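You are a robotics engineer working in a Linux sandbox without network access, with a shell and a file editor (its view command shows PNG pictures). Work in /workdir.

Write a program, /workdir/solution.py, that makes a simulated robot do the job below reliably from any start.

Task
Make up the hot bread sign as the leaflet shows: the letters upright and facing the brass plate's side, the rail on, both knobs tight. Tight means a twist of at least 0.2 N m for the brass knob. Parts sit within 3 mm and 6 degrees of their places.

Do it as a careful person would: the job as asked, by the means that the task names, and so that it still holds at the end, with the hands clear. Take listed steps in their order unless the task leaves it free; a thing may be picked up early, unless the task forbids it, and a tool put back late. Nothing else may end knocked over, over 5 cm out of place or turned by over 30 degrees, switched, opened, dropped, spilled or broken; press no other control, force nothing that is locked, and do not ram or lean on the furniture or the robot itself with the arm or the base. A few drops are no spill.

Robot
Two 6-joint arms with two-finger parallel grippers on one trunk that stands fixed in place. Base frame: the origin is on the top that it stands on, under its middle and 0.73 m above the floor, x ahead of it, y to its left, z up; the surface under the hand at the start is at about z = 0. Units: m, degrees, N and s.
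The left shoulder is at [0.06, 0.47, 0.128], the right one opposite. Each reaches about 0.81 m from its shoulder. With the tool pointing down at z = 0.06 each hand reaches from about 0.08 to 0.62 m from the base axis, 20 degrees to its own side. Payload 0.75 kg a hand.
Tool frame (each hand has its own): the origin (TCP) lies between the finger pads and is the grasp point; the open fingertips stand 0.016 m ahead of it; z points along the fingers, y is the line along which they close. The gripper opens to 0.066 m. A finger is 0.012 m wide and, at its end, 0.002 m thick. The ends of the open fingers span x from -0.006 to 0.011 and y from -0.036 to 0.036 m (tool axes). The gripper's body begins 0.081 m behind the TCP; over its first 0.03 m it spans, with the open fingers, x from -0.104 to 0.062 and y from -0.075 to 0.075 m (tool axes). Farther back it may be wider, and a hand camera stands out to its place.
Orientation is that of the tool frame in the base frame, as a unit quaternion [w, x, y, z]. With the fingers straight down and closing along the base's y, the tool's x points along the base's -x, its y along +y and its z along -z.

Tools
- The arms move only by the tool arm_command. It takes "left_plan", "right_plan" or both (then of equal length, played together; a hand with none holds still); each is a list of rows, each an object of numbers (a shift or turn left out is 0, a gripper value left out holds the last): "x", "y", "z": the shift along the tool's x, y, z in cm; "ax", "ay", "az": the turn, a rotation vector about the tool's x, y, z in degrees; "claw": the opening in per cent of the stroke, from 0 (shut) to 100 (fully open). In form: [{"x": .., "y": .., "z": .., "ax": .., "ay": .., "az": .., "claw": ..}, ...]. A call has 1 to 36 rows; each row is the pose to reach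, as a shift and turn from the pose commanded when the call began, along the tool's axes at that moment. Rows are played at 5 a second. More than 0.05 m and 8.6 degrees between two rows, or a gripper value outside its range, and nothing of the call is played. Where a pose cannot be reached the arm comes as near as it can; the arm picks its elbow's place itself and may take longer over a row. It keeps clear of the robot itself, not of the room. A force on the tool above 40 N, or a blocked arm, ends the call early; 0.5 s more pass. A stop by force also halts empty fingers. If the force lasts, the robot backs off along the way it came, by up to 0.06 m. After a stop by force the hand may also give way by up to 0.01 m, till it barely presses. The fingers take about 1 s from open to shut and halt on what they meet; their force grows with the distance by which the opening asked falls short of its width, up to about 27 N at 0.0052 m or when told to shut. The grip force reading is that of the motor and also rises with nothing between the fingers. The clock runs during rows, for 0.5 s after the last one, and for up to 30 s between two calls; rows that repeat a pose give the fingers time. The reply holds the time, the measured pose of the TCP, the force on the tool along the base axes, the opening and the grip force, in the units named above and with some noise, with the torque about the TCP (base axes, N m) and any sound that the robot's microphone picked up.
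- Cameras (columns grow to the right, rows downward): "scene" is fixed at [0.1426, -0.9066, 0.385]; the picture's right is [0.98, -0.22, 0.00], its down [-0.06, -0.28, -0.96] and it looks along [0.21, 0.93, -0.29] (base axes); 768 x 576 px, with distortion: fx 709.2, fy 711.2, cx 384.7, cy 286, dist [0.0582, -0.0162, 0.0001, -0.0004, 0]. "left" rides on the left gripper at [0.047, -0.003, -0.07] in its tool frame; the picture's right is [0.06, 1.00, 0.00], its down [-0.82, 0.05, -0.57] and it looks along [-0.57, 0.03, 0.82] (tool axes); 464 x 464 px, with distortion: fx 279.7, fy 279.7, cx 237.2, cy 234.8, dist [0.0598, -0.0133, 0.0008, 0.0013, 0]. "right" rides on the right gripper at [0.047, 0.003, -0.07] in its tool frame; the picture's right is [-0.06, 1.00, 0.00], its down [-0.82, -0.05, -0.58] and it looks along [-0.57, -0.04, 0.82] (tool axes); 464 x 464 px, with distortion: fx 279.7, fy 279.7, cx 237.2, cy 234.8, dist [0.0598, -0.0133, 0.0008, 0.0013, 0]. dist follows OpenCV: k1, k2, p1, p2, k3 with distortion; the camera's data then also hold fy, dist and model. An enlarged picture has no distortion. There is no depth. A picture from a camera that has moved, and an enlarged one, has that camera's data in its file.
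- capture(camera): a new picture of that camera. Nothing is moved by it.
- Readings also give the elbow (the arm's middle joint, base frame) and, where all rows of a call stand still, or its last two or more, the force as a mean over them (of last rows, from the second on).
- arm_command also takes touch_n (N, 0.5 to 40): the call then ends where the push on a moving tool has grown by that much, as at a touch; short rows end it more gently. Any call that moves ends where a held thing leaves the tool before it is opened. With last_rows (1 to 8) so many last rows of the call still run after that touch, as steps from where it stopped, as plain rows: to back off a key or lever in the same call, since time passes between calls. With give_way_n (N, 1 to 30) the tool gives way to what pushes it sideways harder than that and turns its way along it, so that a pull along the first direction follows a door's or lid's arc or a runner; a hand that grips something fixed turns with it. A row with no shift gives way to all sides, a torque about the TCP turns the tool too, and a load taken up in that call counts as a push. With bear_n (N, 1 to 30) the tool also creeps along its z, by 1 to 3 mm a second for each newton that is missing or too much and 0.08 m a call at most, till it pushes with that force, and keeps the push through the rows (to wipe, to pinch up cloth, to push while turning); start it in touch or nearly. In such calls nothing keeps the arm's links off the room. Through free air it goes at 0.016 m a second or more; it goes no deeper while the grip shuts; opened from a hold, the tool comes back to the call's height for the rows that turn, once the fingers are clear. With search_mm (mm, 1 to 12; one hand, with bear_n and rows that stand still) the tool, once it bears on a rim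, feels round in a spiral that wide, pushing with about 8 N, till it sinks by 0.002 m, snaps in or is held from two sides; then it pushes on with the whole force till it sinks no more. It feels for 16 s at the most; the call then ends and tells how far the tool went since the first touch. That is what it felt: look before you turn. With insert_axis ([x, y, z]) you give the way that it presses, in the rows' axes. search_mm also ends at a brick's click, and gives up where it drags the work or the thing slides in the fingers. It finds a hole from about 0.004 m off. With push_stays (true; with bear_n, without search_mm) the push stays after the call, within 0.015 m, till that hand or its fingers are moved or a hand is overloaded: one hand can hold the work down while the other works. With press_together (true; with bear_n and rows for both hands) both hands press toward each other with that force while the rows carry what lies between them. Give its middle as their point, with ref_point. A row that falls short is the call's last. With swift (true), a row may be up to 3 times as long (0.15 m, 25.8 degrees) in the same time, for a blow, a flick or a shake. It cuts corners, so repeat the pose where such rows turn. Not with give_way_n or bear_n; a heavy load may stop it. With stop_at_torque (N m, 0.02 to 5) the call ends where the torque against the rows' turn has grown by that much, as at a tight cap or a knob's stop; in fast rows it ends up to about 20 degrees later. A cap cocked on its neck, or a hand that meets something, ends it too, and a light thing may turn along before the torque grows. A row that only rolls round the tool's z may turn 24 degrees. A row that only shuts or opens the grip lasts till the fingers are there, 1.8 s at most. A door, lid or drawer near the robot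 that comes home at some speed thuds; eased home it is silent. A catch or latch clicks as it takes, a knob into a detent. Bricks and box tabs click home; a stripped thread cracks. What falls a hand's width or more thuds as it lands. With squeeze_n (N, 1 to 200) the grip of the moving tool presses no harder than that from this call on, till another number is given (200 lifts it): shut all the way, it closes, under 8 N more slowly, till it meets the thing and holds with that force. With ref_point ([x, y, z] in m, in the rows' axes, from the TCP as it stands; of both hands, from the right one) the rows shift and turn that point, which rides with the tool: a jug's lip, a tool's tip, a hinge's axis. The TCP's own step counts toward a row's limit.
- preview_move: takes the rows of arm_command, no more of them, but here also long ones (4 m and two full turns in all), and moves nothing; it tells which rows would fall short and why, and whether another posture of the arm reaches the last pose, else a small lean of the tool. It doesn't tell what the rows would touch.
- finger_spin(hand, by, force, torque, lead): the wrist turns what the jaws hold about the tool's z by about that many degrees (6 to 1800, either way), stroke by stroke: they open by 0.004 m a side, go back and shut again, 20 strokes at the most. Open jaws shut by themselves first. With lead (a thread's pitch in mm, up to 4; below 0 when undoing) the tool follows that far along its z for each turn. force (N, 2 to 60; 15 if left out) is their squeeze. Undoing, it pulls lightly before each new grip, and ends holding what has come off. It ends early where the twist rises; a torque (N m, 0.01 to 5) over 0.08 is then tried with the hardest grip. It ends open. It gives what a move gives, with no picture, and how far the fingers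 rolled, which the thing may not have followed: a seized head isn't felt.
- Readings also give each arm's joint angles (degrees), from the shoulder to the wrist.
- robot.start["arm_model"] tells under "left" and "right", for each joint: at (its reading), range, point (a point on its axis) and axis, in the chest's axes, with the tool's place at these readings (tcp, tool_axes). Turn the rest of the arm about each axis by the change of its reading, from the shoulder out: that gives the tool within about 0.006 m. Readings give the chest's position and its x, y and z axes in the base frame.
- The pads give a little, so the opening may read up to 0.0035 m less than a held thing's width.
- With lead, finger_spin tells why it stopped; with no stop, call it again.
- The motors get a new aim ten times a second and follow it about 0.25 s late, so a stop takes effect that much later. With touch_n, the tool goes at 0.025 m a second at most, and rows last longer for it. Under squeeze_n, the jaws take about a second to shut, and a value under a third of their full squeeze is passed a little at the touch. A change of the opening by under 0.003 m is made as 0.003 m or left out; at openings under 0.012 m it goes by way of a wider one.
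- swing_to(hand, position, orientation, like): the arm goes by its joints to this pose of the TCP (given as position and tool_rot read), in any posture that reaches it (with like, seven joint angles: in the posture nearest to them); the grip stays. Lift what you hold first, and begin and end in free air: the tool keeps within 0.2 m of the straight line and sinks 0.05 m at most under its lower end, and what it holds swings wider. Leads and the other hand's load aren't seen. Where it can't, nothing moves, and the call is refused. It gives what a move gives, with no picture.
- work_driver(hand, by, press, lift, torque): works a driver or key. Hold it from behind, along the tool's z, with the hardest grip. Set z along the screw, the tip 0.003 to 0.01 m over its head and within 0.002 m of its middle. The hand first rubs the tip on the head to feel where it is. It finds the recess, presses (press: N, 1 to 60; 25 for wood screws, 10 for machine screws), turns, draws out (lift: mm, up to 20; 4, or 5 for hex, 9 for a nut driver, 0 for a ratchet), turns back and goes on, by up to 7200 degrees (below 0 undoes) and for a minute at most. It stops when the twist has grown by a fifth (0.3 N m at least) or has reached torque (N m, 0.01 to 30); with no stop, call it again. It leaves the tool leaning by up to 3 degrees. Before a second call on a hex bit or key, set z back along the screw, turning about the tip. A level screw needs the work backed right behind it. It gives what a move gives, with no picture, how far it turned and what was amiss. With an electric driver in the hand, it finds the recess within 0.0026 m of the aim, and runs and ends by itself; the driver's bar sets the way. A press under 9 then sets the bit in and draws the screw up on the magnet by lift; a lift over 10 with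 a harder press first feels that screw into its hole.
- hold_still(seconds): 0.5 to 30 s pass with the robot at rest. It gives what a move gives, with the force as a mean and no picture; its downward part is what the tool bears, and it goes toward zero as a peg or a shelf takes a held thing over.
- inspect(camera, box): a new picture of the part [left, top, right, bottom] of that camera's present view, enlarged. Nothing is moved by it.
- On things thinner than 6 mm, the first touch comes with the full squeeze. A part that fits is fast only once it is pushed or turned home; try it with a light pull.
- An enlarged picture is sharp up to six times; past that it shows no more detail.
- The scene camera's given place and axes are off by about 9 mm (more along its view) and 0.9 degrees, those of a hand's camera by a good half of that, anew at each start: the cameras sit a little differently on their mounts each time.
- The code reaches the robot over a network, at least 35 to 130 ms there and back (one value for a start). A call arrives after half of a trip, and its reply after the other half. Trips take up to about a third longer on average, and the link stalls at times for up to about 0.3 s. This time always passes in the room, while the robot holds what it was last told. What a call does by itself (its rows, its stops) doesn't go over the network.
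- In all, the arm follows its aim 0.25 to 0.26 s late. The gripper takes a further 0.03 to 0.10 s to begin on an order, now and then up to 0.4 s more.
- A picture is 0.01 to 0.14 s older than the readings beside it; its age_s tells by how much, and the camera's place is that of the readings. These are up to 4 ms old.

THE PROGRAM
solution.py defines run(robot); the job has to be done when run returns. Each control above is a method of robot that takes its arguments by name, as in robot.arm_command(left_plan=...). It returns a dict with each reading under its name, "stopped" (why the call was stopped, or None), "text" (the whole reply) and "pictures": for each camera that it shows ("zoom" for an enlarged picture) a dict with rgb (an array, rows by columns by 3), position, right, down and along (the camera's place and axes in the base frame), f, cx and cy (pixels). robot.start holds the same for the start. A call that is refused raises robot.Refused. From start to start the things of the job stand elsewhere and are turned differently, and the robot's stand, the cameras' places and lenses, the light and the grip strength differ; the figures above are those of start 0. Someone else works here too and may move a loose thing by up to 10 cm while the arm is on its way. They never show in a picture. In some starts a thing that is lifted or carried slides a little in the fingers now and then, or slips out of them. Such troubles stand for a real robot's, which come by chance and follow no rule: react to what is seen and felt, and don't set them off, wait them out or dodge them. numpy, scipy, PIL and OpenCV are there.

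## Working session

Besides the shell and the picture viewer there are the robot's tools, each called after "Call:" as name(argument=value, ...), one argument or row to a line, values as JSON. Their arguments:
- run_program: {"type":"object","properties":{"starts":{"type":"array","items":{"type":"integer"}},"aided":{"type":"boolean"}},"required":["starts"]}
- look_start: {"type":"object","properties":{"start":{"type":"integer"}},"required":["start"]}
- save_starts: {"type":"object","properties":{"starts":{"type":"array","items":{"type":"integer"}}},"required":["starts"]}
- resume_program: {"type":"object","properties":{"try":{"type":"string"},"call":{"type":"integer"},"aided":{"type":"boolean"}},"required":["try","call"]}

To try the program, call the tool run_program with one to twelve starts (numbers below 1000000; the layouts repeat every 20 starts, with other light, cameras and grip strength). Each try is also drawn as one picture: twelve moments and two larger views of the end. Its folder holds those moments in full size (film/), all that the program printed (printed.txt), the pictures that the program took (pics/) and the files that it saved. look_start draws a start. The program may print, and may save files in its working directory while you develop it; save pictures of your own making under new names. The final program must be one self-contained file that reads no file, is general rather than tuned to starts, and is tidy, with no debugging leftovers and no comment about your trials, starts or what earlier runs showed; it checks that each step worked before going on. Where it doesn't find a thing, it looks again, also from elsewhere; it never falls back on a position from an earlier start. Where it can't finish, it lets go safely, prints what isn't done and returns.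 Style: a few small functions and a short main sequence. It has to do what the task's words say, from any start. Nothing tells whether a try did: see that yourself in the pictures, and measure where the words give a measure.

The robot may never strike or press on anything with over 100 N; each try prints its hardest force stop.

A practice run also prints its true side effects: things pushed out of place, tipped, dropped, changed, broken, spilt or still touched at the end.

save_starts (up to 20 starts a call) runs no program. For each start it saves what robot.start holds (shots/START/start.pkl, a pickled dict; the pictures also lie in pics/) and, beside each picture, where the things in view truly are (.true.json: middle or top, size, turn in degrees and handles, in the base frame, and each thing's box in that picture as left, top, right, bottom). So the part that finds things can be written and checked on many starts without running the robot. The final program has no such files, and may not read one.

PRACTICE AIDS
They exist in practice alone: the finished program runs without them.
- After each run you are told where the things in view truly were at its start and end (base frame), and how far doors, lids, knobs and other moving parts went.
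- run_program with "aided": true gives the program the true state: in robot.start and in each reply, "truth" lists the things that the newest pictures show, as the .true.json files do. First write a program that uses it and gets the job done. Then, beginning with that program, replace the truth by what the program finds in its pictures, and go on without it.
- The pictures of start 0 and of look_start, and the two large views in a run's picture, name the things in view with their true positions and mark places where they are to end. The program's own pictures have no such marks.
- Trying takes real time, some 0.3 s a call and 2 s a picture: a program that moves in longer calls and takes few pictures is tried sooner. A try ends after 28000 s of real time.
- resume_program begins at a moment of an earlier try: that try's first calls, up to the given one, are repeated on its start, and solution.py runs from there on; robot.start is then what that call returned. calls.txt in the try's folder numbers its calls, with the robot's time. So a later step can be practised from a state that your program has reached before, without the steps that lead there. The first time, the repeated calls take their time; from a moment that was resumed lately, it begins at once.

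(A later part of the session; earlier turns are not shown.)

```bash
cd /workdir && cat src/p1_math.py src/p2_shapes.py
```

```text
"""Makes up the hot bread sign: nine letter tiles, the rail, two knobs.

The hand cameras fit the known outlines of the parts. One Kalman filter turns these fits into the
places of the parts and the errors of both arms, and every grip and every seat is steered by it.
"""
from collections import Counter, namedtuple
from contextlib import suppress
from functools import lru_cache
from itertools import permutations, product

import cv2
import numpy as np
from scipy.spatial import ConvexHull
from scipy.spatial.transform import Rotation

rad, deg, norm, inv = np.radians, np.degrees, np.linalg.norm, np.linalg.inv
MM = 0.001


class Trouble(Exception):
    """A step did not go as planned."""


# ---------------------------------------------------------------- poses

def pose(p=(0, 0, 0), r=(0, 0, 0)):
    T, r = np.eye(4), np.asarray(r, float)
    T[:3, :3] = r if r.ndim == 2 else cv2.Rodrigues(r)[0]
    T[:3, 3] = p
    return T


def shift(x=0.0, y=0.0, z=0.0):
    """A shift in mm."""
    return pose(np.array([x, y, z]) * MM)


def turn(x=0.0, y=0.0, z=0.0):
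    """A turn in degrees."""
    return pose(r=rad([x, y, z]))


def apply(T, points):
    return np.asarray(points) @ T[:3, :3].T + T[:3, 3]


def rotvec(T):
    return Rotation.from_matrix(T[:3, :3]).as_rotvec()


def twist(x):
    """The pose reached by the small screw motion x (shift, then rotation vector)."""
    return pose(pose(r=x[3:] / 2)[:3, :3] @ x[:3], x[3:])


def untwist(T):
    r = rotvec(T)
    return np.r_[pose(r=-r / 2)[:3, :3] @ T[:3, 3], r]


def between(A, B, part):
    D = inv(A) @ B
    return A @ pose(D[:3, 3] * part, rotvec(D) * part)


def downward(x, y, z, yaw, tilt=0):
    """Tool pose with the fingers down and the camera looking toward yaw; tilt swings the fingers that way."""
    return shift(x, y, z) @ turn(z=yaw) @ turn(y=180 - tilt)


def heading(T):
    return deg(np.arctan2(T[1, 0], T[0, 0]))


def rolled(T, like):
    """The pose T, turned about a level axis until the same side is up as in the other pose."""
    axis = np.cross(like[2, :3], T[2, :3])
    return T @ pose(r=axis / (norm(axis) + 1e-9) * np.arctan2(norm(axis), like[2, :3] @ T[2, :3]))


def spread(mm, degrees):
    """Covariance of a pose from its standard deviations."""
    return np.diag(np.r_[np.broadcast_to(mm, 3) * MM, rad(np.broadcast_to(degrees, 3))] ** 2)


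def carried(T, cov):
    """Rewrites the covariance of a pose from the frame T into the frame that T is given in."""
    R = T[:3, :3]
    A = np.block([[R, np.cross(T[:3, 3], R.T).T], [np.zeros((3, 3)), R]])
    return A @ cov @ A.T


# ---------------------------------------------------------------- kinematics

SIDE = {"left": 1, "right": -1}
ELBOW, FOREARM, HAND = np.array([0.05955, 0, 0.3]), 0.3, 0.1997
UPPER, CRANK, STRETCH = norm(ELBOW), np.arctan2(ELBOW[0], ELBOW[2]), 0.602


def shoulder(side):
    return np.array([0.06, 0.47 * SIDE[side], 0.128])


def forward(side, q):
    return (pose(shoulder(side), (0, 0, q[0])) @ pose(r=(0, q[1], 0)) @ pose(ELBOW, (0, q[2], 0))
            @ pose((FOREARM, 0, 0), (q[3], 0, 0)) @ pose(r=(0, q[4] + np.pi / 2, 0))
            @ pose((0, 0, HAND), (0, 0, q[5])))


def wrist(side, T):
    return T[:3, 3] - HAND * T[:3, 2] - shoulder(side)


def inverse(side, T, most=UPPER + FOREARM - 1e-6):
    """Joint angles for a tool pose; the wrist comes no farther from the shoulder than the most given."""
    w = wrist(side, T)
    d = np.clip(norm(w), 0.05, most)
    waist = np.arctan2(w[1], w[0])
    lean = np.arctan2(norm(w[:2]), w[2]) - np.arccos((UPPER**2 + d**2 - FOREARM**2) / (2 * UPPER * d)) - CRANK
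    bend = np.arccos((d**2 - UPPER**2 - FOREARM**2) / (2 * UPPER * FOREARM)) + CRANK - np.pi / 2
    R = pose(r=(0, -lean - bend, 0)) @ pose(r=(0, 0, -waist)) @ T
    return np.array([waist, lean, bend, np.arctan2(R[1, 2], -R[2, 2]), np.arccos(np.clip(R[0, 2], -1, 1)),
                     np.arctan2(R[0, 1], -R[0, 0])])


def gravity(q):
    """Rough torque (N m) of the arm's own weight on each joint."""
    hand = 0.5 * (np.cos(q[1] + q[2]) * np.cos(q[4]) - np.sin(q[1] + q[2]) * np.sin(q[4]) * np.cos(q[3]))
    fore = 2.96 * np.cos(q[1] + q[2]) + hand
    return np.array([0, 5.6 * np.sin(q[1] + CRANK) + fore, fore, -0.5 * np.sin(q[3]) * np.sin(q[4]), hand, 0])


# ---------------------------------------------------------------- estimation

class Unknown:
    """Six uncertain numbers: a pose, or one value for each joint."""

    def __init__(self, value):
        self.value = value

    def move(self, x):
        self.value = self.value @ twist(x) if self.value.ndim == 2 else self.value + x


class Belief:
    """Kalman filter over a changing set of unknowns."""

    def __init__(self):
        self.items, self.cov = [], np.zeros((0, 0))

    def rows(self, item):
        k = 6 * self.items.index(item)
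        return slice(k, k + 6)

    def loosen(self, item, cov):
        if item not in self.items:
            self.items.append(item)
            self.cov = np.pad(self.cov, (0, 6))
        self.cov[self.rows(item), self.rows(item)] += cov

    def fix(self, item):
        if item in self.items:
            self.cov = np.delete(np.delete(self.cov, self.rows(item), 0), self.rows(item), 1)
            self.items.remove(item)

    def checkpoint(self):
        """Gives a function that brings the belief back to what it is now."""
        items, values, cov = list(self.items), [item.value for item in self.items], self.cov.copy()

        def undo():
            self.items, self.cov = list(items), cov.copy()
            for item, value in zip(items, values):
                item.value = value

        return undo

    def fade(self, item, keep, cov):
        """Forgets a part of what is known about a small pose error."""
        item.value = twist(keep * untwist(item.value))
        self.cov[self.rows(item)] *= keep
        self.cov[:, self.rows(item)] *= keep
        self.loosen(item, (1 - keep**2) * cov)

    def slope(self, model):
        back, columns = inv(model()), []
        for item, x in product(self.items, np.eye(6) * 1e-5):
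            kept = item.value
            item.move(x)
            D = model() @ back
            columns.append(np.r_[D[:3, 3], D[2, 1], D[0, 2], D[1, 0]] / 1e-5)
            item.value = kept
        return np.array(columns).T

    def correct(self, model, J, fitted, information):
        """Takes over a pose that was fitted with this belief as its prior."""
        S = J @ self.cov @ J.T + 1e-12 * np.eye(6)
        gain = self.cov @ J.T @ inv(S)
        for _ in range(3):
            x = gain @ untwist(fitted @ inv(model()))
            for item in self.items:
                item.move(x[self.rows(item)])
        self.cov -= gain @ (S - inv(inv(S) + information)) @ gain.T
        self.cov = (self.cov + self.cov.T) / 2


# ---------------------------------------------------------------- shapes (sizes in mm)

# Two ways in which the colour may change outward across an edge, each as weights of red, green and blue.
WOOD, HOLE = (-0.2, 0.6, 0.6, -2.0, 1.5, 0.7), (-1.8, 1.3, 0.9, 1.0, -0.3, -1.0)
IVORY, BRASS = (-2.0, -1.0, 4.1, 0.0, -0.7, -0.7), (-0.3, -1.35, 1.8, 0.0, -1.0, 0.0)
DARK, PAPER = (0.5, 0.3, 0.2) * 2, (-0.5, -0.5, -0.3) * 2
POINT, TANGENT, OUTWARD, FACE_A, FACE_B = (slice(k, k + 3) for k in range(0, 15, 3))
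TONE = slice(15, 21)


def edge(a, b, outward, faces, tone, step):
    """Samples along an edge. It shows where just one of its two faces looks toward the camera."""
    a, b = np.array(a, float), np.array(b, float)
    count = max(1, round(norm((b - a) / step)))
    points = a + np.outer((np.arange(count) + 0.7) / (count + 0.4), b - a)
    return np.c_[points * MM, np.tile([*(b - a) / norm(b - a), *outward, *faces[0], *faces[1], *tone], (count, 1))]


def mark(corners, normal, tone, step=3, rim=False):
    """A closed outline on a face. A rim shows only where the wall below it does."""
    corners, out = np.array(corners, float), []
    for a, b in zip(corners, np.roll(corners, 1, 0)):
        outward = np.cross(b - a, normal) / norm(b - a)
        outward *= np.sign(outward @ (a - corners.mean(0)))
        out.append(edge(a, b, outward, (6 * outward - normal if rim else normal, (0, 0, 0)), tone, step))
    return np.vstack(out)


def box(x, y, z):
    return list(product(x, y, z))


def oblong(x, y, z, half_x, half_y):
    return [(x + i * half_x, y + j * half_y, z) for i, j in ((-1, -1), (1, -1), (1, 1), (-1, 1))]


def rings(x, *profile, count=24):
    return [(x + r * np.cos(a), r * np.sin(a), z) for r, z in profile for a in np.arange(count) * 2 * np.pi / count]


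class Shape:
    """Convex solids, each given as (corners, tone), and marks on them."""

    def __init__(self, solids, marks=(), step=5):
        self.solids, edges = [], list(marks)
        for corners, tone in solids:
            hull = ConvexHull(corners)
            normals = hull.equations[:, :3]
            self.solids.append(np.unique(hull.equations.round(5), axis=0) * (1, 1, 1, MM))
            for i, k in product(range(len(normals)), range(3)):
                j = hull.neighbors[i, k]
                if i < j and normals[i] @ normals[j] < 0.999:
                    ends = hull.points[np.delete(hull.simplices[i], k)]
                    edges.append(edge(*ends, normals[i] + normals[j], normals[[i, j]], tone, step))
        self.edges = np.vstack(edges)
        points = self.edges[:, POINT]
        self.points = points[np.unique((points / 0.008).round(), axis=0, return_index=True)[1]]
        self.middle, self.size = (points.min(0) + points.max(0)) / 2, np.ptp(points, axis=0)

    def gaps(self, points):
        """About how far each point is from the shape, up to 0.05 m."""
        out = np.full(points.shape[:-1], 0.05)
        near = (np.abs(points - self.middle) < self.size / 2 + 0.05).all(-1)
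        for planes in self.solids if near.any() else ():
            out[near] = np.minimum(out[near], (points[near] @ planes[:, :3].T + planes[:, 3]).max(1))
        return out

    def lying(self, *turns):
        """For each turn, the pose in which the shape lies on the table with its middle over the origin."""
        return [pose((*-apply(T, self.middle)[:2], -apply(T, self.edges[:, POINT])[:, 2].min())) @ T for T in turns]

    def hides(self, points, eye):
        hidden = np.zeros(len(points), bool)
        for planes in self.solids:
            start, end = (p @ planes[:, :3].T + planes[:, 3] + 0.2 * MM for p in (points, eye))
            crossing = start / (start - end + 1e-12)
            hidden |= np.where(end < start, crossing, 0).max(1) < np.where(end < start, 1, crossing).min(1)
        return hidden


# Each part has x along its length, its front toward -y and its underside at z = 0.
WORD = "PÃOQUENTE"
SLOT_X = [36 * (k - 4) + (11 if k > 2 else -11) for k in range(9)]
RACK_SEATS = [(x, y, z) for y, z in ((-30, 6), (30, 26)) for x in (-46, 0, 46)]
POST_X, BASE_TOP, SLOT_FLOOR, POST_SHOULDER, RAIL_TOP, POST_TIP, REST_TOP = 192, 28, 16, 69.5, 85.5, 96.5, 18

# The letters as lines of x, z pairs.
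STROKES = {"A": [(-8, -11, 0, 13, 8, -11), (-5, -4, 5, -4)], "F": [(8, 11, -8, 11, -8, -11), (-8, 0, 5, 0)],
           "N": [(-8, -11, -8, 11, 8, -11, 8, 11)], "P": [(-8, -11, -8, 11, 4, 11, 8, 5, 4, -1, -8, -1)],
           "O": [(0, 11, 6, 8, 9, 0, 6, -8, 0, -11, -6, -8, -9, 0, -6, 8, 0, 11)],
           "T": [(-8, 11, 8, 11), (0, 11, 0, -11)], "U": [(-8, 11, -8, -5, -4, -11, 4, -11, 8, -5, 8, 11)]}
STROKES |= {letter: STROKES[like] + [line] for letter, like, line in (
    ("Ã", "A", (-6, 16, -2, 18, 2, 16, 6, 18)), ("E", "F", (-8, -11, 8, -11)), ("Q", "O", (2, -4, 10, -13)),
    ("R", "P", (1, -1, 8, -12)))}

BASE = Shape([(box((-212, 212), (-38, 38), (1.4, BASE_TOP)), WOOD)]
             + [(rings(s * POST_X, (7, BASE_TOP), (7, POST_SHOULDER)), BRASS) for s in (-1, 1)]
             + [(rings(s * POST_X, (2.95, POST_SHOULDER), (2.95, 95.3), (1.9, POST_TIP), count=12), BRASS)
                for s in (-1, 1)],
             [mark(oblong(x, 0, BASE_TOP, 16.3, 4.3), (0, 0, 1), DARK) for x in SLOT_X])
RACK = Shape([(box((-74, 74), (-60, 0), (0, 16)), WOOD), (box((-74, 74), (0, 60), (0, 36)), WOOD)])
RACK.edges = RACK.edges[np.abs(RACK.edges[:, 1]) > MM]
TILE_CORNERS = (box((-16, 16), (-2.8, 2.8), (1.2, 56.8)) + box((-14.8, 14.8), (-4, 4), (1.2, 56.8))
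                + box((-14.8, 14.8), (-2.8, 2.8), (0, 58)))
TILE = Shape([(TILE_CORNERS, IVORY)], step=(2.2, 0.8, 2.2))
# Between the fingers a tile's top lies in shade, and the line where that begins shows how the tile is tipped.
HELD_TILE = Shape([(TILE_CORNERS, IVORY)],
                  [edge((15.05 * s, -2.6, 57.75), (15.05 * s, 2.6, 57.75), (-s, 0, 1), ((s, 0, 0), (0, 0, 0)), PAPER, 0.5)
                   for s in (-1, 1)], step=(2.2, 0.8, 2.2))
HELD_TILE.edges[HELD_TILE.edges[:, 2] > 57.9 * MM, TONE] = DARK[:3] + PAPER[:3]
RAIL = Shape([(box((-208, 208), (-13, 13), (0, 16)), WOOD)],
             [mark(rings(s * POST_X, (3.6, 8 + 8 * up), count=16), (0, 0, up), HOLE)
              for s, up in product((-1, 1), repeat=2)], step=4)
REST = Shape([(box((-130, 130), (-35, 35), (0, 6)), WOOD)]
             + [(box((110 * s, 124 * s), (-35, 35), (5, REST_TOP)), WOOD) for s in (-1, 1)])
KNOB = Shape([(rings(0, (8, 0), (8, 9)), BRASS),
              (rings(0, (12.6, 8), (12.6, 19.7), (8, 23.8), (4.5, 25.3), (1, 25.8)), BRASS)],
             [mark(rings(0, (12.05, 20.1)), (0, 0, 1), DARK, 1.7, rim=True), mark(rings(0, (3.6, 0)), (0, 0, -1), DARK)],
             step=1.7)
SHEET = turn(x=60.5)
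LEAFLET = Shape([([*apply(SHEET, oblong(0, 151, 0, 210, 151)), (-200, 150, 0), (200, 150, 0)], PAPER)],
                [mark(apply(SHEET, oblong(101 * k - 151.5, y, 0, 48.5, 64)), SHEET[:3, 2], PAPER, step=12)
                 for k, y in product(range(4), (74, 206))], step=12)
FIXTURES = Shape([(rings(0, (50, 0), (50, 45), (34, 105), count=12), DARK),
                  (rings(0, (22, 90), count=8) + rings(-130, (22, 500), count=8), DARK)]
                 + [(np.add(rings(60, (r, 0), (r, z), count=12), (0, y, 0)), DARK)
                    for y in (-470, 470) for r, z in ((104, 14), (60, 170))], step=15)
PALM_PARTS = [box((-30, 30), (-75, 75), (-112, -75)), box((-35, 35), (-38, 38), (-230, -75)),
              box((-108, 0), (-24, 24), (-142, -93)), box((0, 63), (-12, 12), (-92, -66))]
PALM = np.vstack(PALM_PARTS) * MM


def finger_edges(width):
    out = []
    for s in (-1, 1):
        near, far, root, tip, back = ((x, s * (width / MM / 2 + y), z) for x, y, z in (
            (8.68, -0.16, 16), (-1.24, -0.16, 16), (-20.08, 5.11, -35), (8.9, 1.21, 16), (15.91, 17.34, -20)))
        for a, b, outward, step in ((near, far, (0, -s, 0), 1.2), (far, root, (0, -s, 0), 2.5), (tip, back, (1, 0, 0), 2)):
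            out.append(edge(a, b, outward, np.zeros((2, 3)), DARK, step))
    return np.vstack(out)


def finger_corners(width, s):
    corners = np.array([(9, 0, 16), (-1.5, 0, 16), (9, 1.5, 16), (16.5, 18, -21), (16, 3.5, -21), (21, 22, -30),
                        (21, 4.5, -30), (-22, 5.5, -40), (-22, 25, -40), (21, 25, -50), (21, 6, -50),
                        (-32, 8, -70), (-32, 30, -70), (15, 8, -70), (15, 30, -70)]) * MM
    return (corners + (0, width / 2, 0)) * (1, s, 1)


@lru_cache(maxsize=None)
def hand_shape(width):
    fingers = [finger_corners(width, s) / MM for s in (-1, 1)]
    return Shape([(corners, DARK) for corners in fingers + PALM_PARTS], step=8)


# ---------------------------------------------------------------- pictures

# The share of the edge samples in view that lie on an edge, their count, how far the correction x has moved
# them and how sure it is.
Fit = namedtuple("Fit", "share count moved x information")
ROUGH = 0.6 * MM
NO_FIT = Fit(0.0, 0, 0.0, np.zeros(6), np.zeros((6, 6)))


def evidence(fit, chance=0.3):
    return (fit.share - chance) * fit.count


def merit(fit):
    """The farther a fit lies from what was expected, the better it has to be."""
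    return fit.share - min(0.2, 20 * fit.moved)


class View:
    """One picture of a hand camera."""

    def __init__(self, picture):
        self.rgb = picture["rgb"].astype(np.float32)
        self.focal = np.array([picture["f"], picture.get("fy", picture["f"])])
        self.centre = np.array([picture["cx"], picture["cy"]])
        self.dist = picture.get("dist", np.zeros(5))
        axes = np.array([picture["right"], picture["down"], picture["along"]]).T
        self.reading = pose(picture["position"], Rotation.from_matrix(axes).as_matrix())
        self.clear = np.ones(self.rgb.shape[:2], np.uint8)

    def project(self, T, points):
        P = apply(T, points)
        x, y = (P[:, :2] / np.maximum(P[:, 2:], 1e-4)).T
        r = np.minimum(x * x + y * y, 2.0)
        k1, k2, p1, p2, k3 = self.dist
        g = 1 + r * (k1 + r * (k2 + r * k3)) + 2 * (p1 * y.clip(-2, 2) + p2 * x.clip(-2, 2))
        return (np.c_[x * g + p2 * r, y * g + p1 * r] * self.focal + self.centre).clip(-9000, 9000)

    def blank(self, image, T, corners):
        """Zeroes the pixels that a convex body covers, with a margin."""
        ahead = corners[apply(T, corners)[:, 2] > 0.005]
        if len(ahead):
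            outline = cv2.convexHull(self.project(T, ahead).astype(np.int32))
            cv2.fillConvexPoly(image, outline, 0)
            cv2.polylines(image, [outline], True, 0, 6)

    def shows(self, pixels):
        last = np.array(self.clear.shape[::-1]) - 1
        u, v = pixels.clip(0, last).round().astype(int).T
        return (pixels > 3).all(1) & (pixels < last - 3).all(1) & (self.clear[v, u] > 0)

    def colours(self, pixels):
        return cv2.remap(self.rgb, pixels.astype(np.float32), None, cv2.INTER_LINEAR, borderMode=cv2.BORDER_REPLICATE)

    def tints(self):
        """Hue and saturation of each pixel, with the marble top as white."""
        logs = np.log(cv2.GaussianBlur(self.rgb, (0, 0), 1) + 6)
        near = logs[:len(logs) // 3].reshape(-1, 3)
        red, green, blue = np.moveaxis(logs - np.median(near[near[:, 1] >= np.median(near[:, 1])], 0), 2, 0)
        return deg(np.arctan2(green - blue, red - green)), np.hypot(green - blue, red - green) + 1e-6

    def match(self, T, edges, reach):
        """For each edge sample: the best edge pixel across it, the direction across, and how clear it is."""
        pixels = self.project(T, edges[:, POINT])
        along, out = (self.project(T, edges[:, POINT] + 1e-4 * edges[:, k]) - pixels for k in (TANGENT, OUTWARD))
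        along /= norm(along, axis=1, keepdims=True) + 1e-12
        across = along[:, ::-1] * (-1, 1)
        across[(across * out).sum(1) < 0] *= -1
        steps = np.arange(-reach - 2, reach + 2.1, 0.5)
        line = pixels[:, None] + steps[:, None] * across[:, None]
        rgb = sum(self.colours(line + k * along[:, None]) for k in (-1, 0, 1)) / 3
        v = rgb @ edges[:, TONE].reshape(-1, 2, 3).transpose(0, 2, 1)
        rise = (v[:, 3:-1] + v[:, 4:] - v[:, 1:-3] - v[:, :-4]).max(2) / 3
        before, at, after = rise[:, :-2], rise[:, 1:-1], rise[:, 2:]
        strength = np.minimum(at / (rgb[:, 3:-3].mean(2) + 12), 0.25) * ((at >= before) & (at > after))
        best = np.arange(len(edges)), (strength * np.exp(-0.5 * (steps[3:-3] / reach) ** 2)).argmax(1)
        fine = 0.25 * (after - before)[best] / np.maximum((2 * at - before - after)[best], 1e-6)
        offset = steps[3:-3][best[1]] + fine.clip(-0.5, 0.5)
        return pixels + offset[:, None] * across, across, ((strength[best] - 0.02) / 0.06).clip(0, 1)

    def fit(self, edges, prior, cov, x, reaches):
        """Pulls the pose twist(x) @ prior onto the picture."""
        stiffness = inv(cov)
        for reach in reaches:
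            seen = edges[self.shows(self.project(twist(x) @ prior, edges[:, POINT]))]
            if len(seen) < 10:
                return NO_FIT
            hits, across, clarity = self.match(twist(x) @ prior, seen, reach)

            def gaps(y):
                return ((self.project(twist(y) @ prior, seen[:, POINT]) - hits) * across).sum(1)

            r, step = gaps(x), np.zeros(6)
            J = np.array([(gaps(x + d) - r) / 1e-5 for d in np.eye(6) * 1e-5]).T
            for softness in (1, 0.5, 0.3, 0.25):
                weight = 0.5 * clarity / (1 + ((r + J @ step) / max(softness * reach, 1.0)) ** 2) ** 2
                information = (J.T * weight) @ J
                step = -np.linalg.solve(information + stiffness, J.T @ (weight * r) + stiffness @ x)
            x = x + step
        expected = apply(prior, seen[:, POINT])
        found = clarity * (np.abs(r + J @ step) < np.maximum(1.2, ROUGH * self.focal[0] / expected[:, 2]))
        crosswise = np.abs(seen[:, TANGENT][:, 0]) < 0.7
        share = min(found.mean(), found[crosswise].mean() + 0.25 if crosswise.sum() > 9 else 1) - 0.002 * x @ stiffness @ x
        return Fit(share, len(seen), norm(apply(twist(x), expected) - expected, axis=1).mean(), x, information)

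    def search(self, outline, prior, cov, scatter):
        """Fits an outline, a function of the pose, from as many guesses as their scatter calls for."""
        edges = outline(prior)
        pixels = self.project(prior, edges[:, POINT])
        seen = self.shows(pixels)
        if seen.sum() < 10:
            return NO_FIT
        guesses = np.random.default_rng(0).normal(size=(120, 6)) @ np.linalg.cholesky(scatter).T
        guesses[0] = 0
        blur = np.mean([norm(self.project(twist(x) @ prior, edges[seen, POINT]) - pixels[seen], axis=1)
                        for x in guesses[1:9]])
        thinned = edges[::1 + seen.sum() // 200]
        best = max((self.fit(thinned, prior, cov, x, (10, 6, 3) if blur > 3 else (5, 3))
                    for x in guesses[:1 + int(blur**2 / 4)]), key=evidence)
        for reach in (32, 20, 12) if blur > 6 else ():
            best = max(best, self.fit(thinned, prior, cov, best.x, (reach, reach, 10, 6, 3)), key=evidence)
        return self.fit(outline(twist(best.x) @ prior), prior, cov, best.x, (4, 3, 2))
```

```bash
cd /workdir && cat src/p3_arm.py src/p4_world.py
```

```text
# ---------------------------------------------------------------- arms

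STROKE = 0.066
STIFFNESS = np.array([43, 265, 227, 78, 37, 10.4])
PLAY = spread(1, 0.25)


class Arm:
    """One arm: where its tool truly is, and which aims take it to a wanted pose."""

    def __init__(self, side, belief):
        self.side, self.belief = side, belief
        self.offset, self.flex = Unknown(np.zeros(6)), Unknown(np.zeros(6))
        self.stand, self.play, self.mount, self.grip = (Unknown(np.eye(4)) for _ in range(4))
        belief.loosen(self.stand, carried(pose(shoulder(side)), spread(2, 0.3)))
        belief.loosen(self.offset, np.diag(rad([1.3, 1.0, 1.3, 2.5, 2.5, 3.5]) ** 2))
        belief.loosen(self.flex, np.diag(rad([0.01, 0.08, 0.2, 0.5, 0.5, 0.01]) ** 2))
        belief.loosen(self.play, PLAY)
        belief.loosen(self.mount, spread((3.5, 3.5, 7), 0.4))
        self.q = self.width = self.torque = self.aim = self.goal = self.lens = self.load = None
        self.knows_fingers = False
        self.drive, self.trim, self.push = np.zeros(6), np.zeros((2, 6)), np.zeros(3)

    def pose(self, q=None):
        q = self.q if q is None else q
        bent = q + self.offset.value + self.flex.value * gravity(q)
        return self.stand.value @ forward(self.side, bent) @ self.play.value

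    def tip(self):
        """The pose of the part that the hand holds or is about to take; without one, that of the tool."""
        return self.pose() @ self.grip.value

    def joints(self, T):
        """The readings at which the tip truly has this pose."""
        tool = inv(self.stand.value) @ T @ inv(self.play.value @ self.grip.value)
        q = inverse(self.side, tool, STRETCH) - self.offset.value
        return q - self.flex.value * gravity(q)

    def read(self, reply):
        w, x, y, z = reply[self.side + "_tool_rot"]
        q = inverse(self.side, pose(reply[self.side + "_position"], Rotation.from_quat([x, y, z, w]).as_matrix()))
        if self.q is not None:
            self.belief.fade(self.play, np.exp(-norm(q - self.q)), PLAY)
        self.q, self.width = q, reply[self.side + "_width"]
        self.torque = -forward(self.side, q)[:3, 2] @ reply[self.side + "_wrist_torque"]

    def lead(self, q):
        """How far the aim has to lie beyond q to make up for sag and for friction."""
        load = gravity(q)
        sag = rad([0, 0.17, 0.45, 0, 0, 0]) + rad([0, 0.195, 0, 0.5, 0.8, 0]) * load
        friction = rad([0.13, 0.58, 0.4, 0.14, 0.18, 0.22]) + rad([0, 0.1, 0, 0, 0, 0]) * np.abs(load)
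        return friction * self.drive - sag + (self.trim * np.clip([self.drive, -self.drive], 0, 1)).sum(0)

    def aims(self, path, push=(0, 0, 0)):
        """Poses to command so that the joints follow this path while the fingertips come to push so hard (N)."""
        tips = [apply(forward(self.side, self.q + d), (0, 0, 0.04)) for d in np.eye(7, 6) * 1e-5]
        give = (np.array(tips[:6]) - tips[6]) / 1e-5 / STIFFNESS[:, None]
        self.drive, self.goal, out = np.zeros(6), self.q, []
        for q, force in zip(path, np.linspace(self.push, push, len(path) + 1)[1:]):
            self.drive, self.goal, self.push = (self.drive + (q - self.goal) / rad(0.08)).clip(-1, 1), q, force
            out.append(forward(self.side, q + self.lead(q) + give @ force))
        return out

    def learn(self):
        """Corrects the lead by what the last move through free air fell short."""
        short = (self.goal - self.q).clip(-0.01, 0.01)
        self.trim += 0.15 * short * np.array([self.drive > 0.9, self.drive < -0.9])

    def way(self, T):
        """How far the tool has to go to bring the tip to T, with turns counted in."""
        D = inv(self.pose()) @ T @ inv(self.grip.value)
        return max(norm(D[:3, 3]), 0.2 * norm(rotvec(D)))

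    def miss(self, T):
        """How many mm the part is off the pose T just beyond the fingertips, along the axes of T."""
        point = apply(inv(self.grip.value), (0, 0, 0.03))
        return (apply(inv(T) @ self.tip(), point) - point) / MM


def as_row(D, r=None):
    r = rotvec(D) if r is None else r
    return dict(zip(("x", "y", "z", "ax", "ay", "az"), map(float, [*D[:3, 3] * 100, *deg(r)])))


def row_length(D):
    """A move as a multiple of the longest row allowed."""
    only_rolls = np.allclose(D[:3, 2:], np.eye(4)[:3, 2:], atol=1e-9)
    return max(norm(D[:3, 3]) / 0.049, norm(rotvec(D)) / rad(23 if only_rolls else 8.4))


def subdivided(steps):
    """Puts rows in between so that no hand's row is too long; each step holds one pose for each hand."""
    out = []
    for before, after in zip(steps, steps[1:]):
        count = int(max(row_length(inv(A) @ B) for A, B in zip(before, after))) + 1
        out += [[between(A, B, (k + 1) / count) for A, B in zip(before, after)] for k in range(count)]
    return out


class Rig:
    """Both arms and the calls that move them."""

    def __init__(self, robot, belief):
        self.robot = robot
        self.arms = [Arm(side, belief) for side in SIDE]
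        self.call(lambda: robot.start)
        self.anchor(self.arms, 0.55)

    def call(self, control, **arguments):
        try:
            reply = control(**arguments)
        except self.robot.Refused as refusal:
            raise Trouble(f"a call was refused: {refusal}") from None
        for arm in self.arms:
            arm.read(reply)
        return reply

    def anchor(self, arms, stretch=STRETCH):
        """Commands the present poses outright, elbow up: rows count from the commanded pose and their errors add up."""
        for arm in arms:
            q = inverse(arm.side, forward(arm.side, arm.q), stretch)
            arm.aim = arm.aims([q])[0]
            x, y, z, w = Rotation.from_matrix(arm.aim[:3, :3]).as_quat().tolist()
            a, s = deg(q).tolist(), -SIDE[arm.side]
            with suppress(Trouble):
                self.call(self.robot.swing_to, hand=arm.side, position=arm.aim[:3, 3].tolist(),
                          orientation=[w, x, y, z], like=[s * a[0], a[1], 0, a[2] + 90, s * a[3], a[4], s * a[5]])

    def follow(self, paths, opening=None, push=None, **options):
        """Plays one joint path for each arm given. With push, even a nil one, the hands may be in touch."""
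        count = max(map(len, paths.values()))
        aims = [[arm.aim] + arm.aims(path + path[-1:] * (count - len(path)), (0, 0, 0) if push is None else push)
                for arm, path in paths.items()]
        rows = subdivided(list(zip(*aims)))
        claw = {} if opening is None else {"claw": float(100 * opening / STROKE)}
        for k in range(0, len(rows), 36):
            for i, arm in enumerate(paths):
                options[arm.side + "_plan"] = [as_row(inv(arm.aim) @ row[i]) | claw for row in rows[k:k + 36]]
                arm.aim = rows[k:k + 36][-1][i]
            stopped = self.call(self.robot.arm_command, **options)["stopped"]
            if stopped:
                break
        if stopped or any(np.abs(arm.goal - arm.q).max() > rad(6) for arm in paths):
            self.anchor(paths)
            raise Trouble(f"the arm fell short: {stopped}")
        for arm in paths if push is None else ():
            arm.learn()

    def glide(self, goals, step, **options):
        count = int(max(arm.way(T) for arm, T in goals.items()) / (step * MM)) + 1
        self.follow({arm: [arm.joints(between(arm.tip(), T, (k + 1) / count)) for k in range(count)]
                     for arm, T in goals.items()}, **options)

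    def move(self, arms, T, step=20, **options):
        """Takes the tip of each arm straight to T, in rows of so many mm."""
        self.glide(dict.fromkeys(arms, T), step, **options)

    def lift(self, arms, by, step=20, **options):
        self.glide({arm: by @ arm.tip() for arm in arms}, step, **options)

    def back(self, arms, mm, T=None, **options):
        """Draws each hand back along its fingers, from where it is or from where its tip would be at T."""
        self.glide({arm: pose(-mm * MM * arm.pose()[:3, 2]) @ (arm.tip() if T is None else T) for arm in arms},
                   15, **options)

    def sweep(self, arm, T, **options):
        """Takes the tip to T by turning every joint about evenly, without a dip on the way."""
        end = arm.joints(T)
        count = int(norm((end - arm.q) * (1.5, 1.3, 1, 1, 1, 1)) / rad(7)) + 2
        path = np.array([forward(arm.side, q) for q in np.linspace(arm.q, end, count)])
        path[:, 2, 3] = np.linspace(path[0, 2, 3], path[-1, 2, 3], count)
        self.follow({arm: [inverse(arm.side, P) for P in path[1:]]}, **options)
        self.anchor([arm])

    def clears_body(self, arm, T):
        """Asks whether the tool may go in to T, with a little to spare, without meeting the robot itself."""
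        T = between(pose(T[:3, 3]), pose(shoulder(arm.side)), 0.03) @ shift(z=-5) @ pose(r=T[:3, :3])
        before, there = (arm.joints(T @ shift(z=z) @ arm.grip.value) for z in (-150, 0))
        rows, last = [], np.zeros(3)
        for q in (*np.linspace(arm.q, before, 5), there):
            D = inv(arm.aim) @ forward(arm.side, q)
            last = min(rotvec(D), rotvec(D) * (1 - 2 * np.pi / (norm(rotvec(D)) + 1e-9)), key=lambda r: norm(r - last))
            rows.append(as_row(D, last))
        return "fall short" not in self.robot.preview_move(**{arm.side + "_plan": rows})["text"]

    def settle(self, arms, T, within, tries=5):
        """Moves until each tip is within so many mm of T."""
        for _ in range(tries):
            off = [arm for arm in arms if norm(arm.miss(T) / within) > 1 or arm.way(T) > 0.005]
            if off:
                self.move(off, T, step=8)
            if any(norm(arm.miss(T)) > 10 for arm in off):
                raise Trouble("something is in the way")

    def stay(self, arms, push=(0, 0, 0), **options):
        self.follow({arm: [arm.q] * 4 for arm in arms}, push=push, **options)

    def roll(self, arm, degrees):
        """Rolls the wrist alone."""
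        rows = [{"az": float(a)} for a in np.linspace(0, degrees, int(abs(degrees) / 23.5) + 2)[1:]]
        arm.aim = arm.aim @ turn(z=degrees)
        stopped = self.call(self.robot.arm_command, **{arm.side + "_plan": rows})["stopped"]
        if stopped:
            self.anchor([arm])
            raise Trouble(f"the wrist was stopped: {stopped}")


# ---------------------------------------------------------------- the things on the table

ANY_YAW = range(0, 360, 30)


def holds_of(grips):
    """One-handed holds. A hold gives, for each hand, the tool's pose in the part's frame."""
    return [{side: grip} for grip in grips for side in SIDE]


def rail_grips(xs, rolls=(0, 90, 180, 270), ends=(0, 180)):
    """Grips from these sides of the rail, straight or tilted, with the lowest corner of the fingertips at x."""
    return [turn(z=end) @ shift(z=8) @ turn(x=roll) @ downward(x, 0, -5.5, 0, tilt) @ shift(-9, 0, -16)
            for x, roll, end, tilt in product(xs, rolls, ends, (0, 30))]


def pinches(z, sides, yaws, beyond, tilts=(0,)):
    """Grips from these sides of a small part, with the fingertips so many mm beyond the point z on its axis."""
    return [shift(z=z) @ side @ downward(0, 0, 0, yaw, tilt) @ shift(-3.7, 0, beyond - 16)
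            for side, yaw, tilt in product(sides, yaws, tilts)]


class Thing:
    """Something on the table (no holder), in another thing or in a hand.

    It is sought as a patch (length, width and height above the table) of its tint (hue, the hue's spread,
    saturation). Its rests are the poses in which it may lie there, leaning by so many degrees. Its flips look the
    same but for a mark on one face; marked() rates a picture of that face, above 1 where the mark is there.
    A small part that has gone astray may also lie in one of its tumbles, askew or on top of something.
    """
    name, shape, lean, flips, tumbles = "robot", FIXTURES, 0.05, [], []
    least_share, oriented, astray = 0.65, True, False

    def __init__(self):
        self.holder, self.place, self.last_pose, self.failed_holds = None, Unknown(None), None, []

    def pose(self):
        return self.holder.pose() @ self.place.value if self.holder else self.place.value

    def centre(self):
        return apply(self.pose(), self.shape.middle)

    def root(self):
        return self.holder if isinstance(self.holder, Thing) else self

    def known(self):
        return self.root().place.value is not None

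    def stances(self, place):
        return [place @ rest for rest in self.rests + (self.tumbles if self.astray else [])]

    def slack(self, mm, degrees):
        """The covariance of its pose where it lies on the table, shifted and turned by about so much."""
        return spread((mm, mm, 0.2 + rad(self.lean) * self.shape.size[0] / 4 / MM), (self.lean, self.lean, degrees))


class Base(Thing):
    name, shape, tint, patch = "base", BASE, (30, 12, 0.32), (424, 80, 22)
    rests = flips = [turn(), turn(z=180)]
    face, face_size, oriented = shift(0, -38, 14.5), (170, 26), False

    def stances(self, place):
        """Once its front is known, it may be pushed about but is not turned round."""
        return [T for T in super().stances(place) if not self.oriented or T[:3, 0] @ self.last_pose[:3, 0] > 0]

    def marked(self, rgb):
        red, green, blue = np.log(rgb + 6).T
        yellow = 2 * green - red - blue
        return (np.median(yellow[70:-70, 14:-14]) - np.median(yellow[np.r_[:20, -20:0], 14:-14])) / 0.15


class Rack(Thing):
    name, shape, tint, patch = "letter rack", RACK, (54, 8, 0.39), (150, 122, 22)
    rests, least_share = RACK.lying(*(turn(z=yaw) for yaw in range(0, 360, 90))), 0.76


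class Rest(Thing):
    name, shape, tint, patch = "rail rest", REST, (54, 8, 0.39), (260, 72, 6)
    rests = REST.lying(turn())


class Leaflet(Thing):
    name, shape, tint, patch = "leaflet", LEAFLET, (42, 20, 0.17), (290, 40, 141)
    rests, lean, least_share = [turn(z=yaw) @ shift(-50, -80) for yaw in (0, 180)], 1, 0.52


class Part(Thing):
    """A thing that goes into one of its seats in the base.

    From its hover above the seat's mouth it is aimed to within its aim; it is in once it has sunk by its depth,
    less its leeway (all in mm). A touch on the way may shift it in the fingers by its looseness.
    """
    lift, hover, aim, looseness = shift(z=60), 25, 0.6, None
    seats, handovers, dragging_holds = [], [], []

    def righting_holds(self):
        return holds_of(first for first, _ in self.handovers)

    def plucking_holds(self):
        return []


class Tile(Part):
    name, tint, patch = "tile", (72, 22, 0.09), (58, 32, 8)
    rests, lean, least_share = TILE.lying(turn()), 2, 0.86
    tumbles = TILE.lying(*(turn(z=yaw) @ side for yaw in range(0, 180, 45)
                           for side in (turn(), turn(x=90), turn(y=90))))
    # Off the middle, a fingertip cannot wedge between the strokes of the raised letter.
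    seating_holds = holds_of(downward(0, 0, 50.5, yaw, tilt) @ shift(x) for yaw in (0, 180)
                             for tilt, x in ((0, 1.3), (12, -5), (22, -3)))
    holds = seating_holds + holds_of(downward(0, 0, z, yaw + flip, tilt) @ shift(-3) for flip in (0, 180)
                                     for z, yaw, tilt in ((48, 0, -22), (58, 90, 0)))
    handovers = list(product(pinches(22, [turn(x=90), turn(x=-90)], (90, 270), 2)
                             + pinches(18, [turn(y=90), turn(y=-90), turn(y=180)], (0, 180), 2),
                             [downward(0, 0, 50.5, yaw) @ shift(1.3) for yaw in (0, 180)]))
    hover, aim, depth, leeway = 55, 0.45, BASE_TOP - SLOT_FLOOR, 4
    looseness = spread((0.3, 0.2, 0.5), (0.7, 1, 0.3))
    flips = [over @ turn(z=yaw) for over in (turn(), shift(z=58) @ turn(x=180)) for yaw in (0, 180)]
    face, face_size, letter = shift(0, -4, 32), (38, 56), None

    @property
    def shape(self):
        return HELD_TILE if isinstance(self.holder, Arm) else TILE

    def plucking_holds(self):
        return holds_of(grip for z in (10, 48) for grip in pinches(z, [turn(x=90), turn(x=-90)], (90, 270), 0, (-30, 30)))

    def marked(self, rgb):
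        return letter_likeness(rgb, self.letter) / 0.7


class Rail(Part):
    name, shape, tint, patch = "rail", RAIL, (34, 12, 0.36), (416, 28, 20)
    rests = RAIL.lying(turn(), turn(x=90)) + [shift(z=REST_TOP)]
    seating_holds = [{side: turn(z=yaw + 90 * SIDE[side]) @ downward(-x, 0, 18.5, 0) for side, x in zip(SIDE, xs)}
                     for yaw in (90, 270) for xs in product((152, 176, 194), repeat=2)]
    holds = seating_holds + holds_of(rail_grips([-4], [0]))
    dragging_holds = holds_of(rail_grips([-190, -140, 140, 190]))
    handovers = [(grip, turn(z=end) @ downward(18, 0, 18.5, yaw)) for end, yaw in product((0, 180), repeat=2)
                 for grip in rail_grips([-24], (90, 180, 270), [end])]
    lift, depth, leeway = shift(-40, 0, 120), POST_TIP - POST_SHOULDER, 2.5
    seats = [shift(z=POST_SHOULDER + 0.5) @ turn(z=yaw) for yaw in (0, 180)]
    flips, face, face_size, oriented = [turn(), shift(z=16) @ turn(x=180)], turn(x=90), (100, 30), False

    def marked(self, rgb):
        profile = np.log(rgb + 6).mean((1, 2))
        return np.abs(profile[4:] + profile[:-4] - 2 * profile[2:-2])[13:-13].max() / 0.25


class Knob(Part):
    name, shape, tint, patch = "knob", KNOB, (74, 7, 0.6), (24, 24, 14)
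    rests, least_share = KNOB.lying(turn()), 0.72
    tumbles = KNOB.lying(*(turn(z=yaw) @ turn(x=roll) for roll, step in ((75, 45), (155, 90)) for yaw in range(0, 360, step)))
    seating_holds = holds_of(downward(0, 0, 18, yaw) @ shift(x=-3) for yaw in ANY_YAW)
    turning_holds = holds_of(downward(0, 0, 19.5, yaw) for yaw in ANY_YAW)
    holds = seating_holds + holds_of(downward(0, 0, 14, yaw, tilt) @ shift(z=-7)
                                     for tilt, step in ((25, 30), (-20, 15), (-36, 10)) for yaw in range(0, 360, step))
    handovers = list(product(pinches(14, [turn(x=roll) for roll in (-90, -150, 180)], (90, 270), 5),
                             pinches(14, [turn()], (0, 180), 5)))
    depth, leeway, looseness = 5.5, 2, spread((0.3, 0.2, 0.5), (0.7, 3, 0.3))

    def plucking_holds(self):
        return holds_of(pinches(13, [pose(r=self.pose()[:3, :3].T)], range(0, 360, 20), 7, (0, -20, 20, -36, 36)))


PUSHED, SLIPPED = spread((8, 8, 0), (0, 0, 3)), spread((3, 0.7, 5), (2, 9, 2))
ASKEW = spread((0, 0, 15), 15)


class World:
    """What is known about the things, and the looking that keeps it true."""

    def __init__(self, robot):
        self.belief = Belief()
        self.rig = Rig(robot, self.belief)
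        self.base, self.rail, self.rest, self.leaflet = Base(), Rail(), Rest(), Leaflet()
        self.racks, self.knobs, self.tiles = [Rack(), Rack()], [Knob(), Knob()], [Tile() for _ in range(12)]
        self.things = [Thing(), self.base, self.rail, self.rest, self.leaflet, *self.racks, *self.knobs, *self.tiles]
        self.put(self.things[0], None, np.eye(4))
        for tile, (rack, seat) in zip(self.tiles, product(self.racks, RACK_SEATS)):
            self.put(tile, rack, shift(*seat))

    def poses(self, but=None):
        return {thing: thing.pose() for thing in self.things if thing.known() and thing is not but}

    def hidden(self, point, eye, but=None):
        return any(thing.shape.hides(apply(inv(T), [point]), apply(inv(T), eye)) for thing, T in self.poses(but).items())

    def put(self, thing, holder, place, cov=None):
        """Notes a thing's place; without cov it counts as exact."""
        self.belief.fix(thing.place)
        thing.holder, thing.place = holder, Unknown(place)
        if cov is not None:
            self.doubt(thing, cov)

    def lose(self, thing):
        thing.last_pose, thing.astray = thing.pose(), bool(thing.tumbles)
        thing.oriented &= thing is self.base or not thing.flips
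        self.put(thing, None, None)

    def doubt(self, thing, cov):
        """Allows for a move along the holder's axes; in a hand, turns are about the grasp point."""
        place = thing.place.value
        frame = inv(place) if isinstance(thing.holder, Arm) else pose(thing.shape.middle, place[:3, :3].T)
        self.belief.loosen(thing.place, carried(frame, cov))

    def look(self, arm, box=None):
        """A new picture, or an enlarged part of one; its camera() gives the best guess of where it was taken."""
        if box:
            view = View(self.rig.robot.inspect(camera=arm.side, box=box)["pictures"]["zoom"])
        else:
            view = View(self.rig.robot.capture(camera=arm.side)["pictures"][arm.side])
        if arm.lens is None:
            arm.lens = inv(forward(arm.side, arm.q)) @ view.reading
        q = arm.q = inverse(arm.side, view.reading @ inv(arm.lens))
        view.arm, view.camera = arm, lambda: arm.pose(q) @ arm.lens @ arm.mount.value
        if not arm.knows_fingers:
            fit, accept = self.measure(view, lambda: inv(arm.lens @ arm.mount.value), lambda T: finger_edges(arm.width))
            if fit.share > 0.7:
                accept()
                arm.knows_fingers = True
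        if arm.load:
            arm.load.holder, arm.load.place = arm, arm.grip
        for hand in self.rig.arms:
            palm = [] if hand is arm else [np.multiply(corners, MM) for corners in PALM_PARTS]
            offers_part = hand.load and apply(inv(hand.pose()), view.camera()[:3, 3])[2] > 0.06
            for corners in [] if offers_part else [finger_corners(hand.width, s) for s in (-1, 1)] + palm:
                view.blank(view.clear, inv(view.camera()) @ hand.pose(), corners)
        return view

    def outline(self, thing, T):
        """The edge samples that a camera sees of a thing, in its frame: with its tiles, from afar with the rail too."""
        eye, out = inv(T)[:3, 3], []
        frames = {other: inv(thing.pose()) @ P for other, P in self.poses().items()}
        for part in [thing] + [p for p in self.tiles + [self.rail] * int(eye[2] > 0.25) if p.holder is thing]:
            E = part.shape.edges.copy()
            E[:, :15] = (E[:, :15].reshape(-1, 3) @ frames[part][:3, :3].T).reshape(-1, 15)
            E[:, POINT] += frames[part][:3, 3]
            a, b = (((eye - E[:, POINT]) * E[:, face]).sum(1) > 0 for face in (FACE_A, FACE_B))
            out.append(E[a != b])
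        E = np.vstack(out)
        for other, frame in frames.items():
            E = E[~other.shape.hides(apply(inv(frame), E[:, POINT]), apply(inv(frame), eye))]
        return E

    def measure(self, view, model, outline, scatter=None):
        """Fits the pose that model() foretells. Gives the fit and a function that takes it into the belief."""
        J, prior = self.belief.slope(model), model()
        cov = J @ self.belief.cov @ J.T + 1e-12 * np.eye(6)
        scatter = cov if scatter is None else carried(prior, scatter)
        fit = view.search(outline, prior, cov, scatter)
        return fit, lambda trust=1: self.belief.correct(model, J, twist(fit.x) @ prior, trust * fit.information)

    def fit(self, view, thing, scatter=None):
        return self.measure(view, lambda: inv(view.camera()) @ thing.pose(), lambda T: self.outline(thing, T), scatter)

    def sees(self, view, thing):
        """Fits a thing in a fresh picture. Where it fits clearly better some way off, it has moved."""
        least = min(0.5, thing.least_share - 0.15)
        fit, accept = self.fit(view, thing)
        if fit.count and fit.share < 0.85:
            undo = self.belief.checkpoint()
            self.doubt(thing.root(), SLIPPED if isinstance(thing.holder, Arm) else PUSHED)
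            wide, accept_wide = self.fit(view, thing)
            if merit(wide) > max(merit(fit), least) + 0.08 and evidence(wide) > evidence(fit) + 5:
                fit, accept = wide, accept_wide
            else:
                undo()
        if merit(fit) >= least:
            accept()
        return merit(fit) >= least
```

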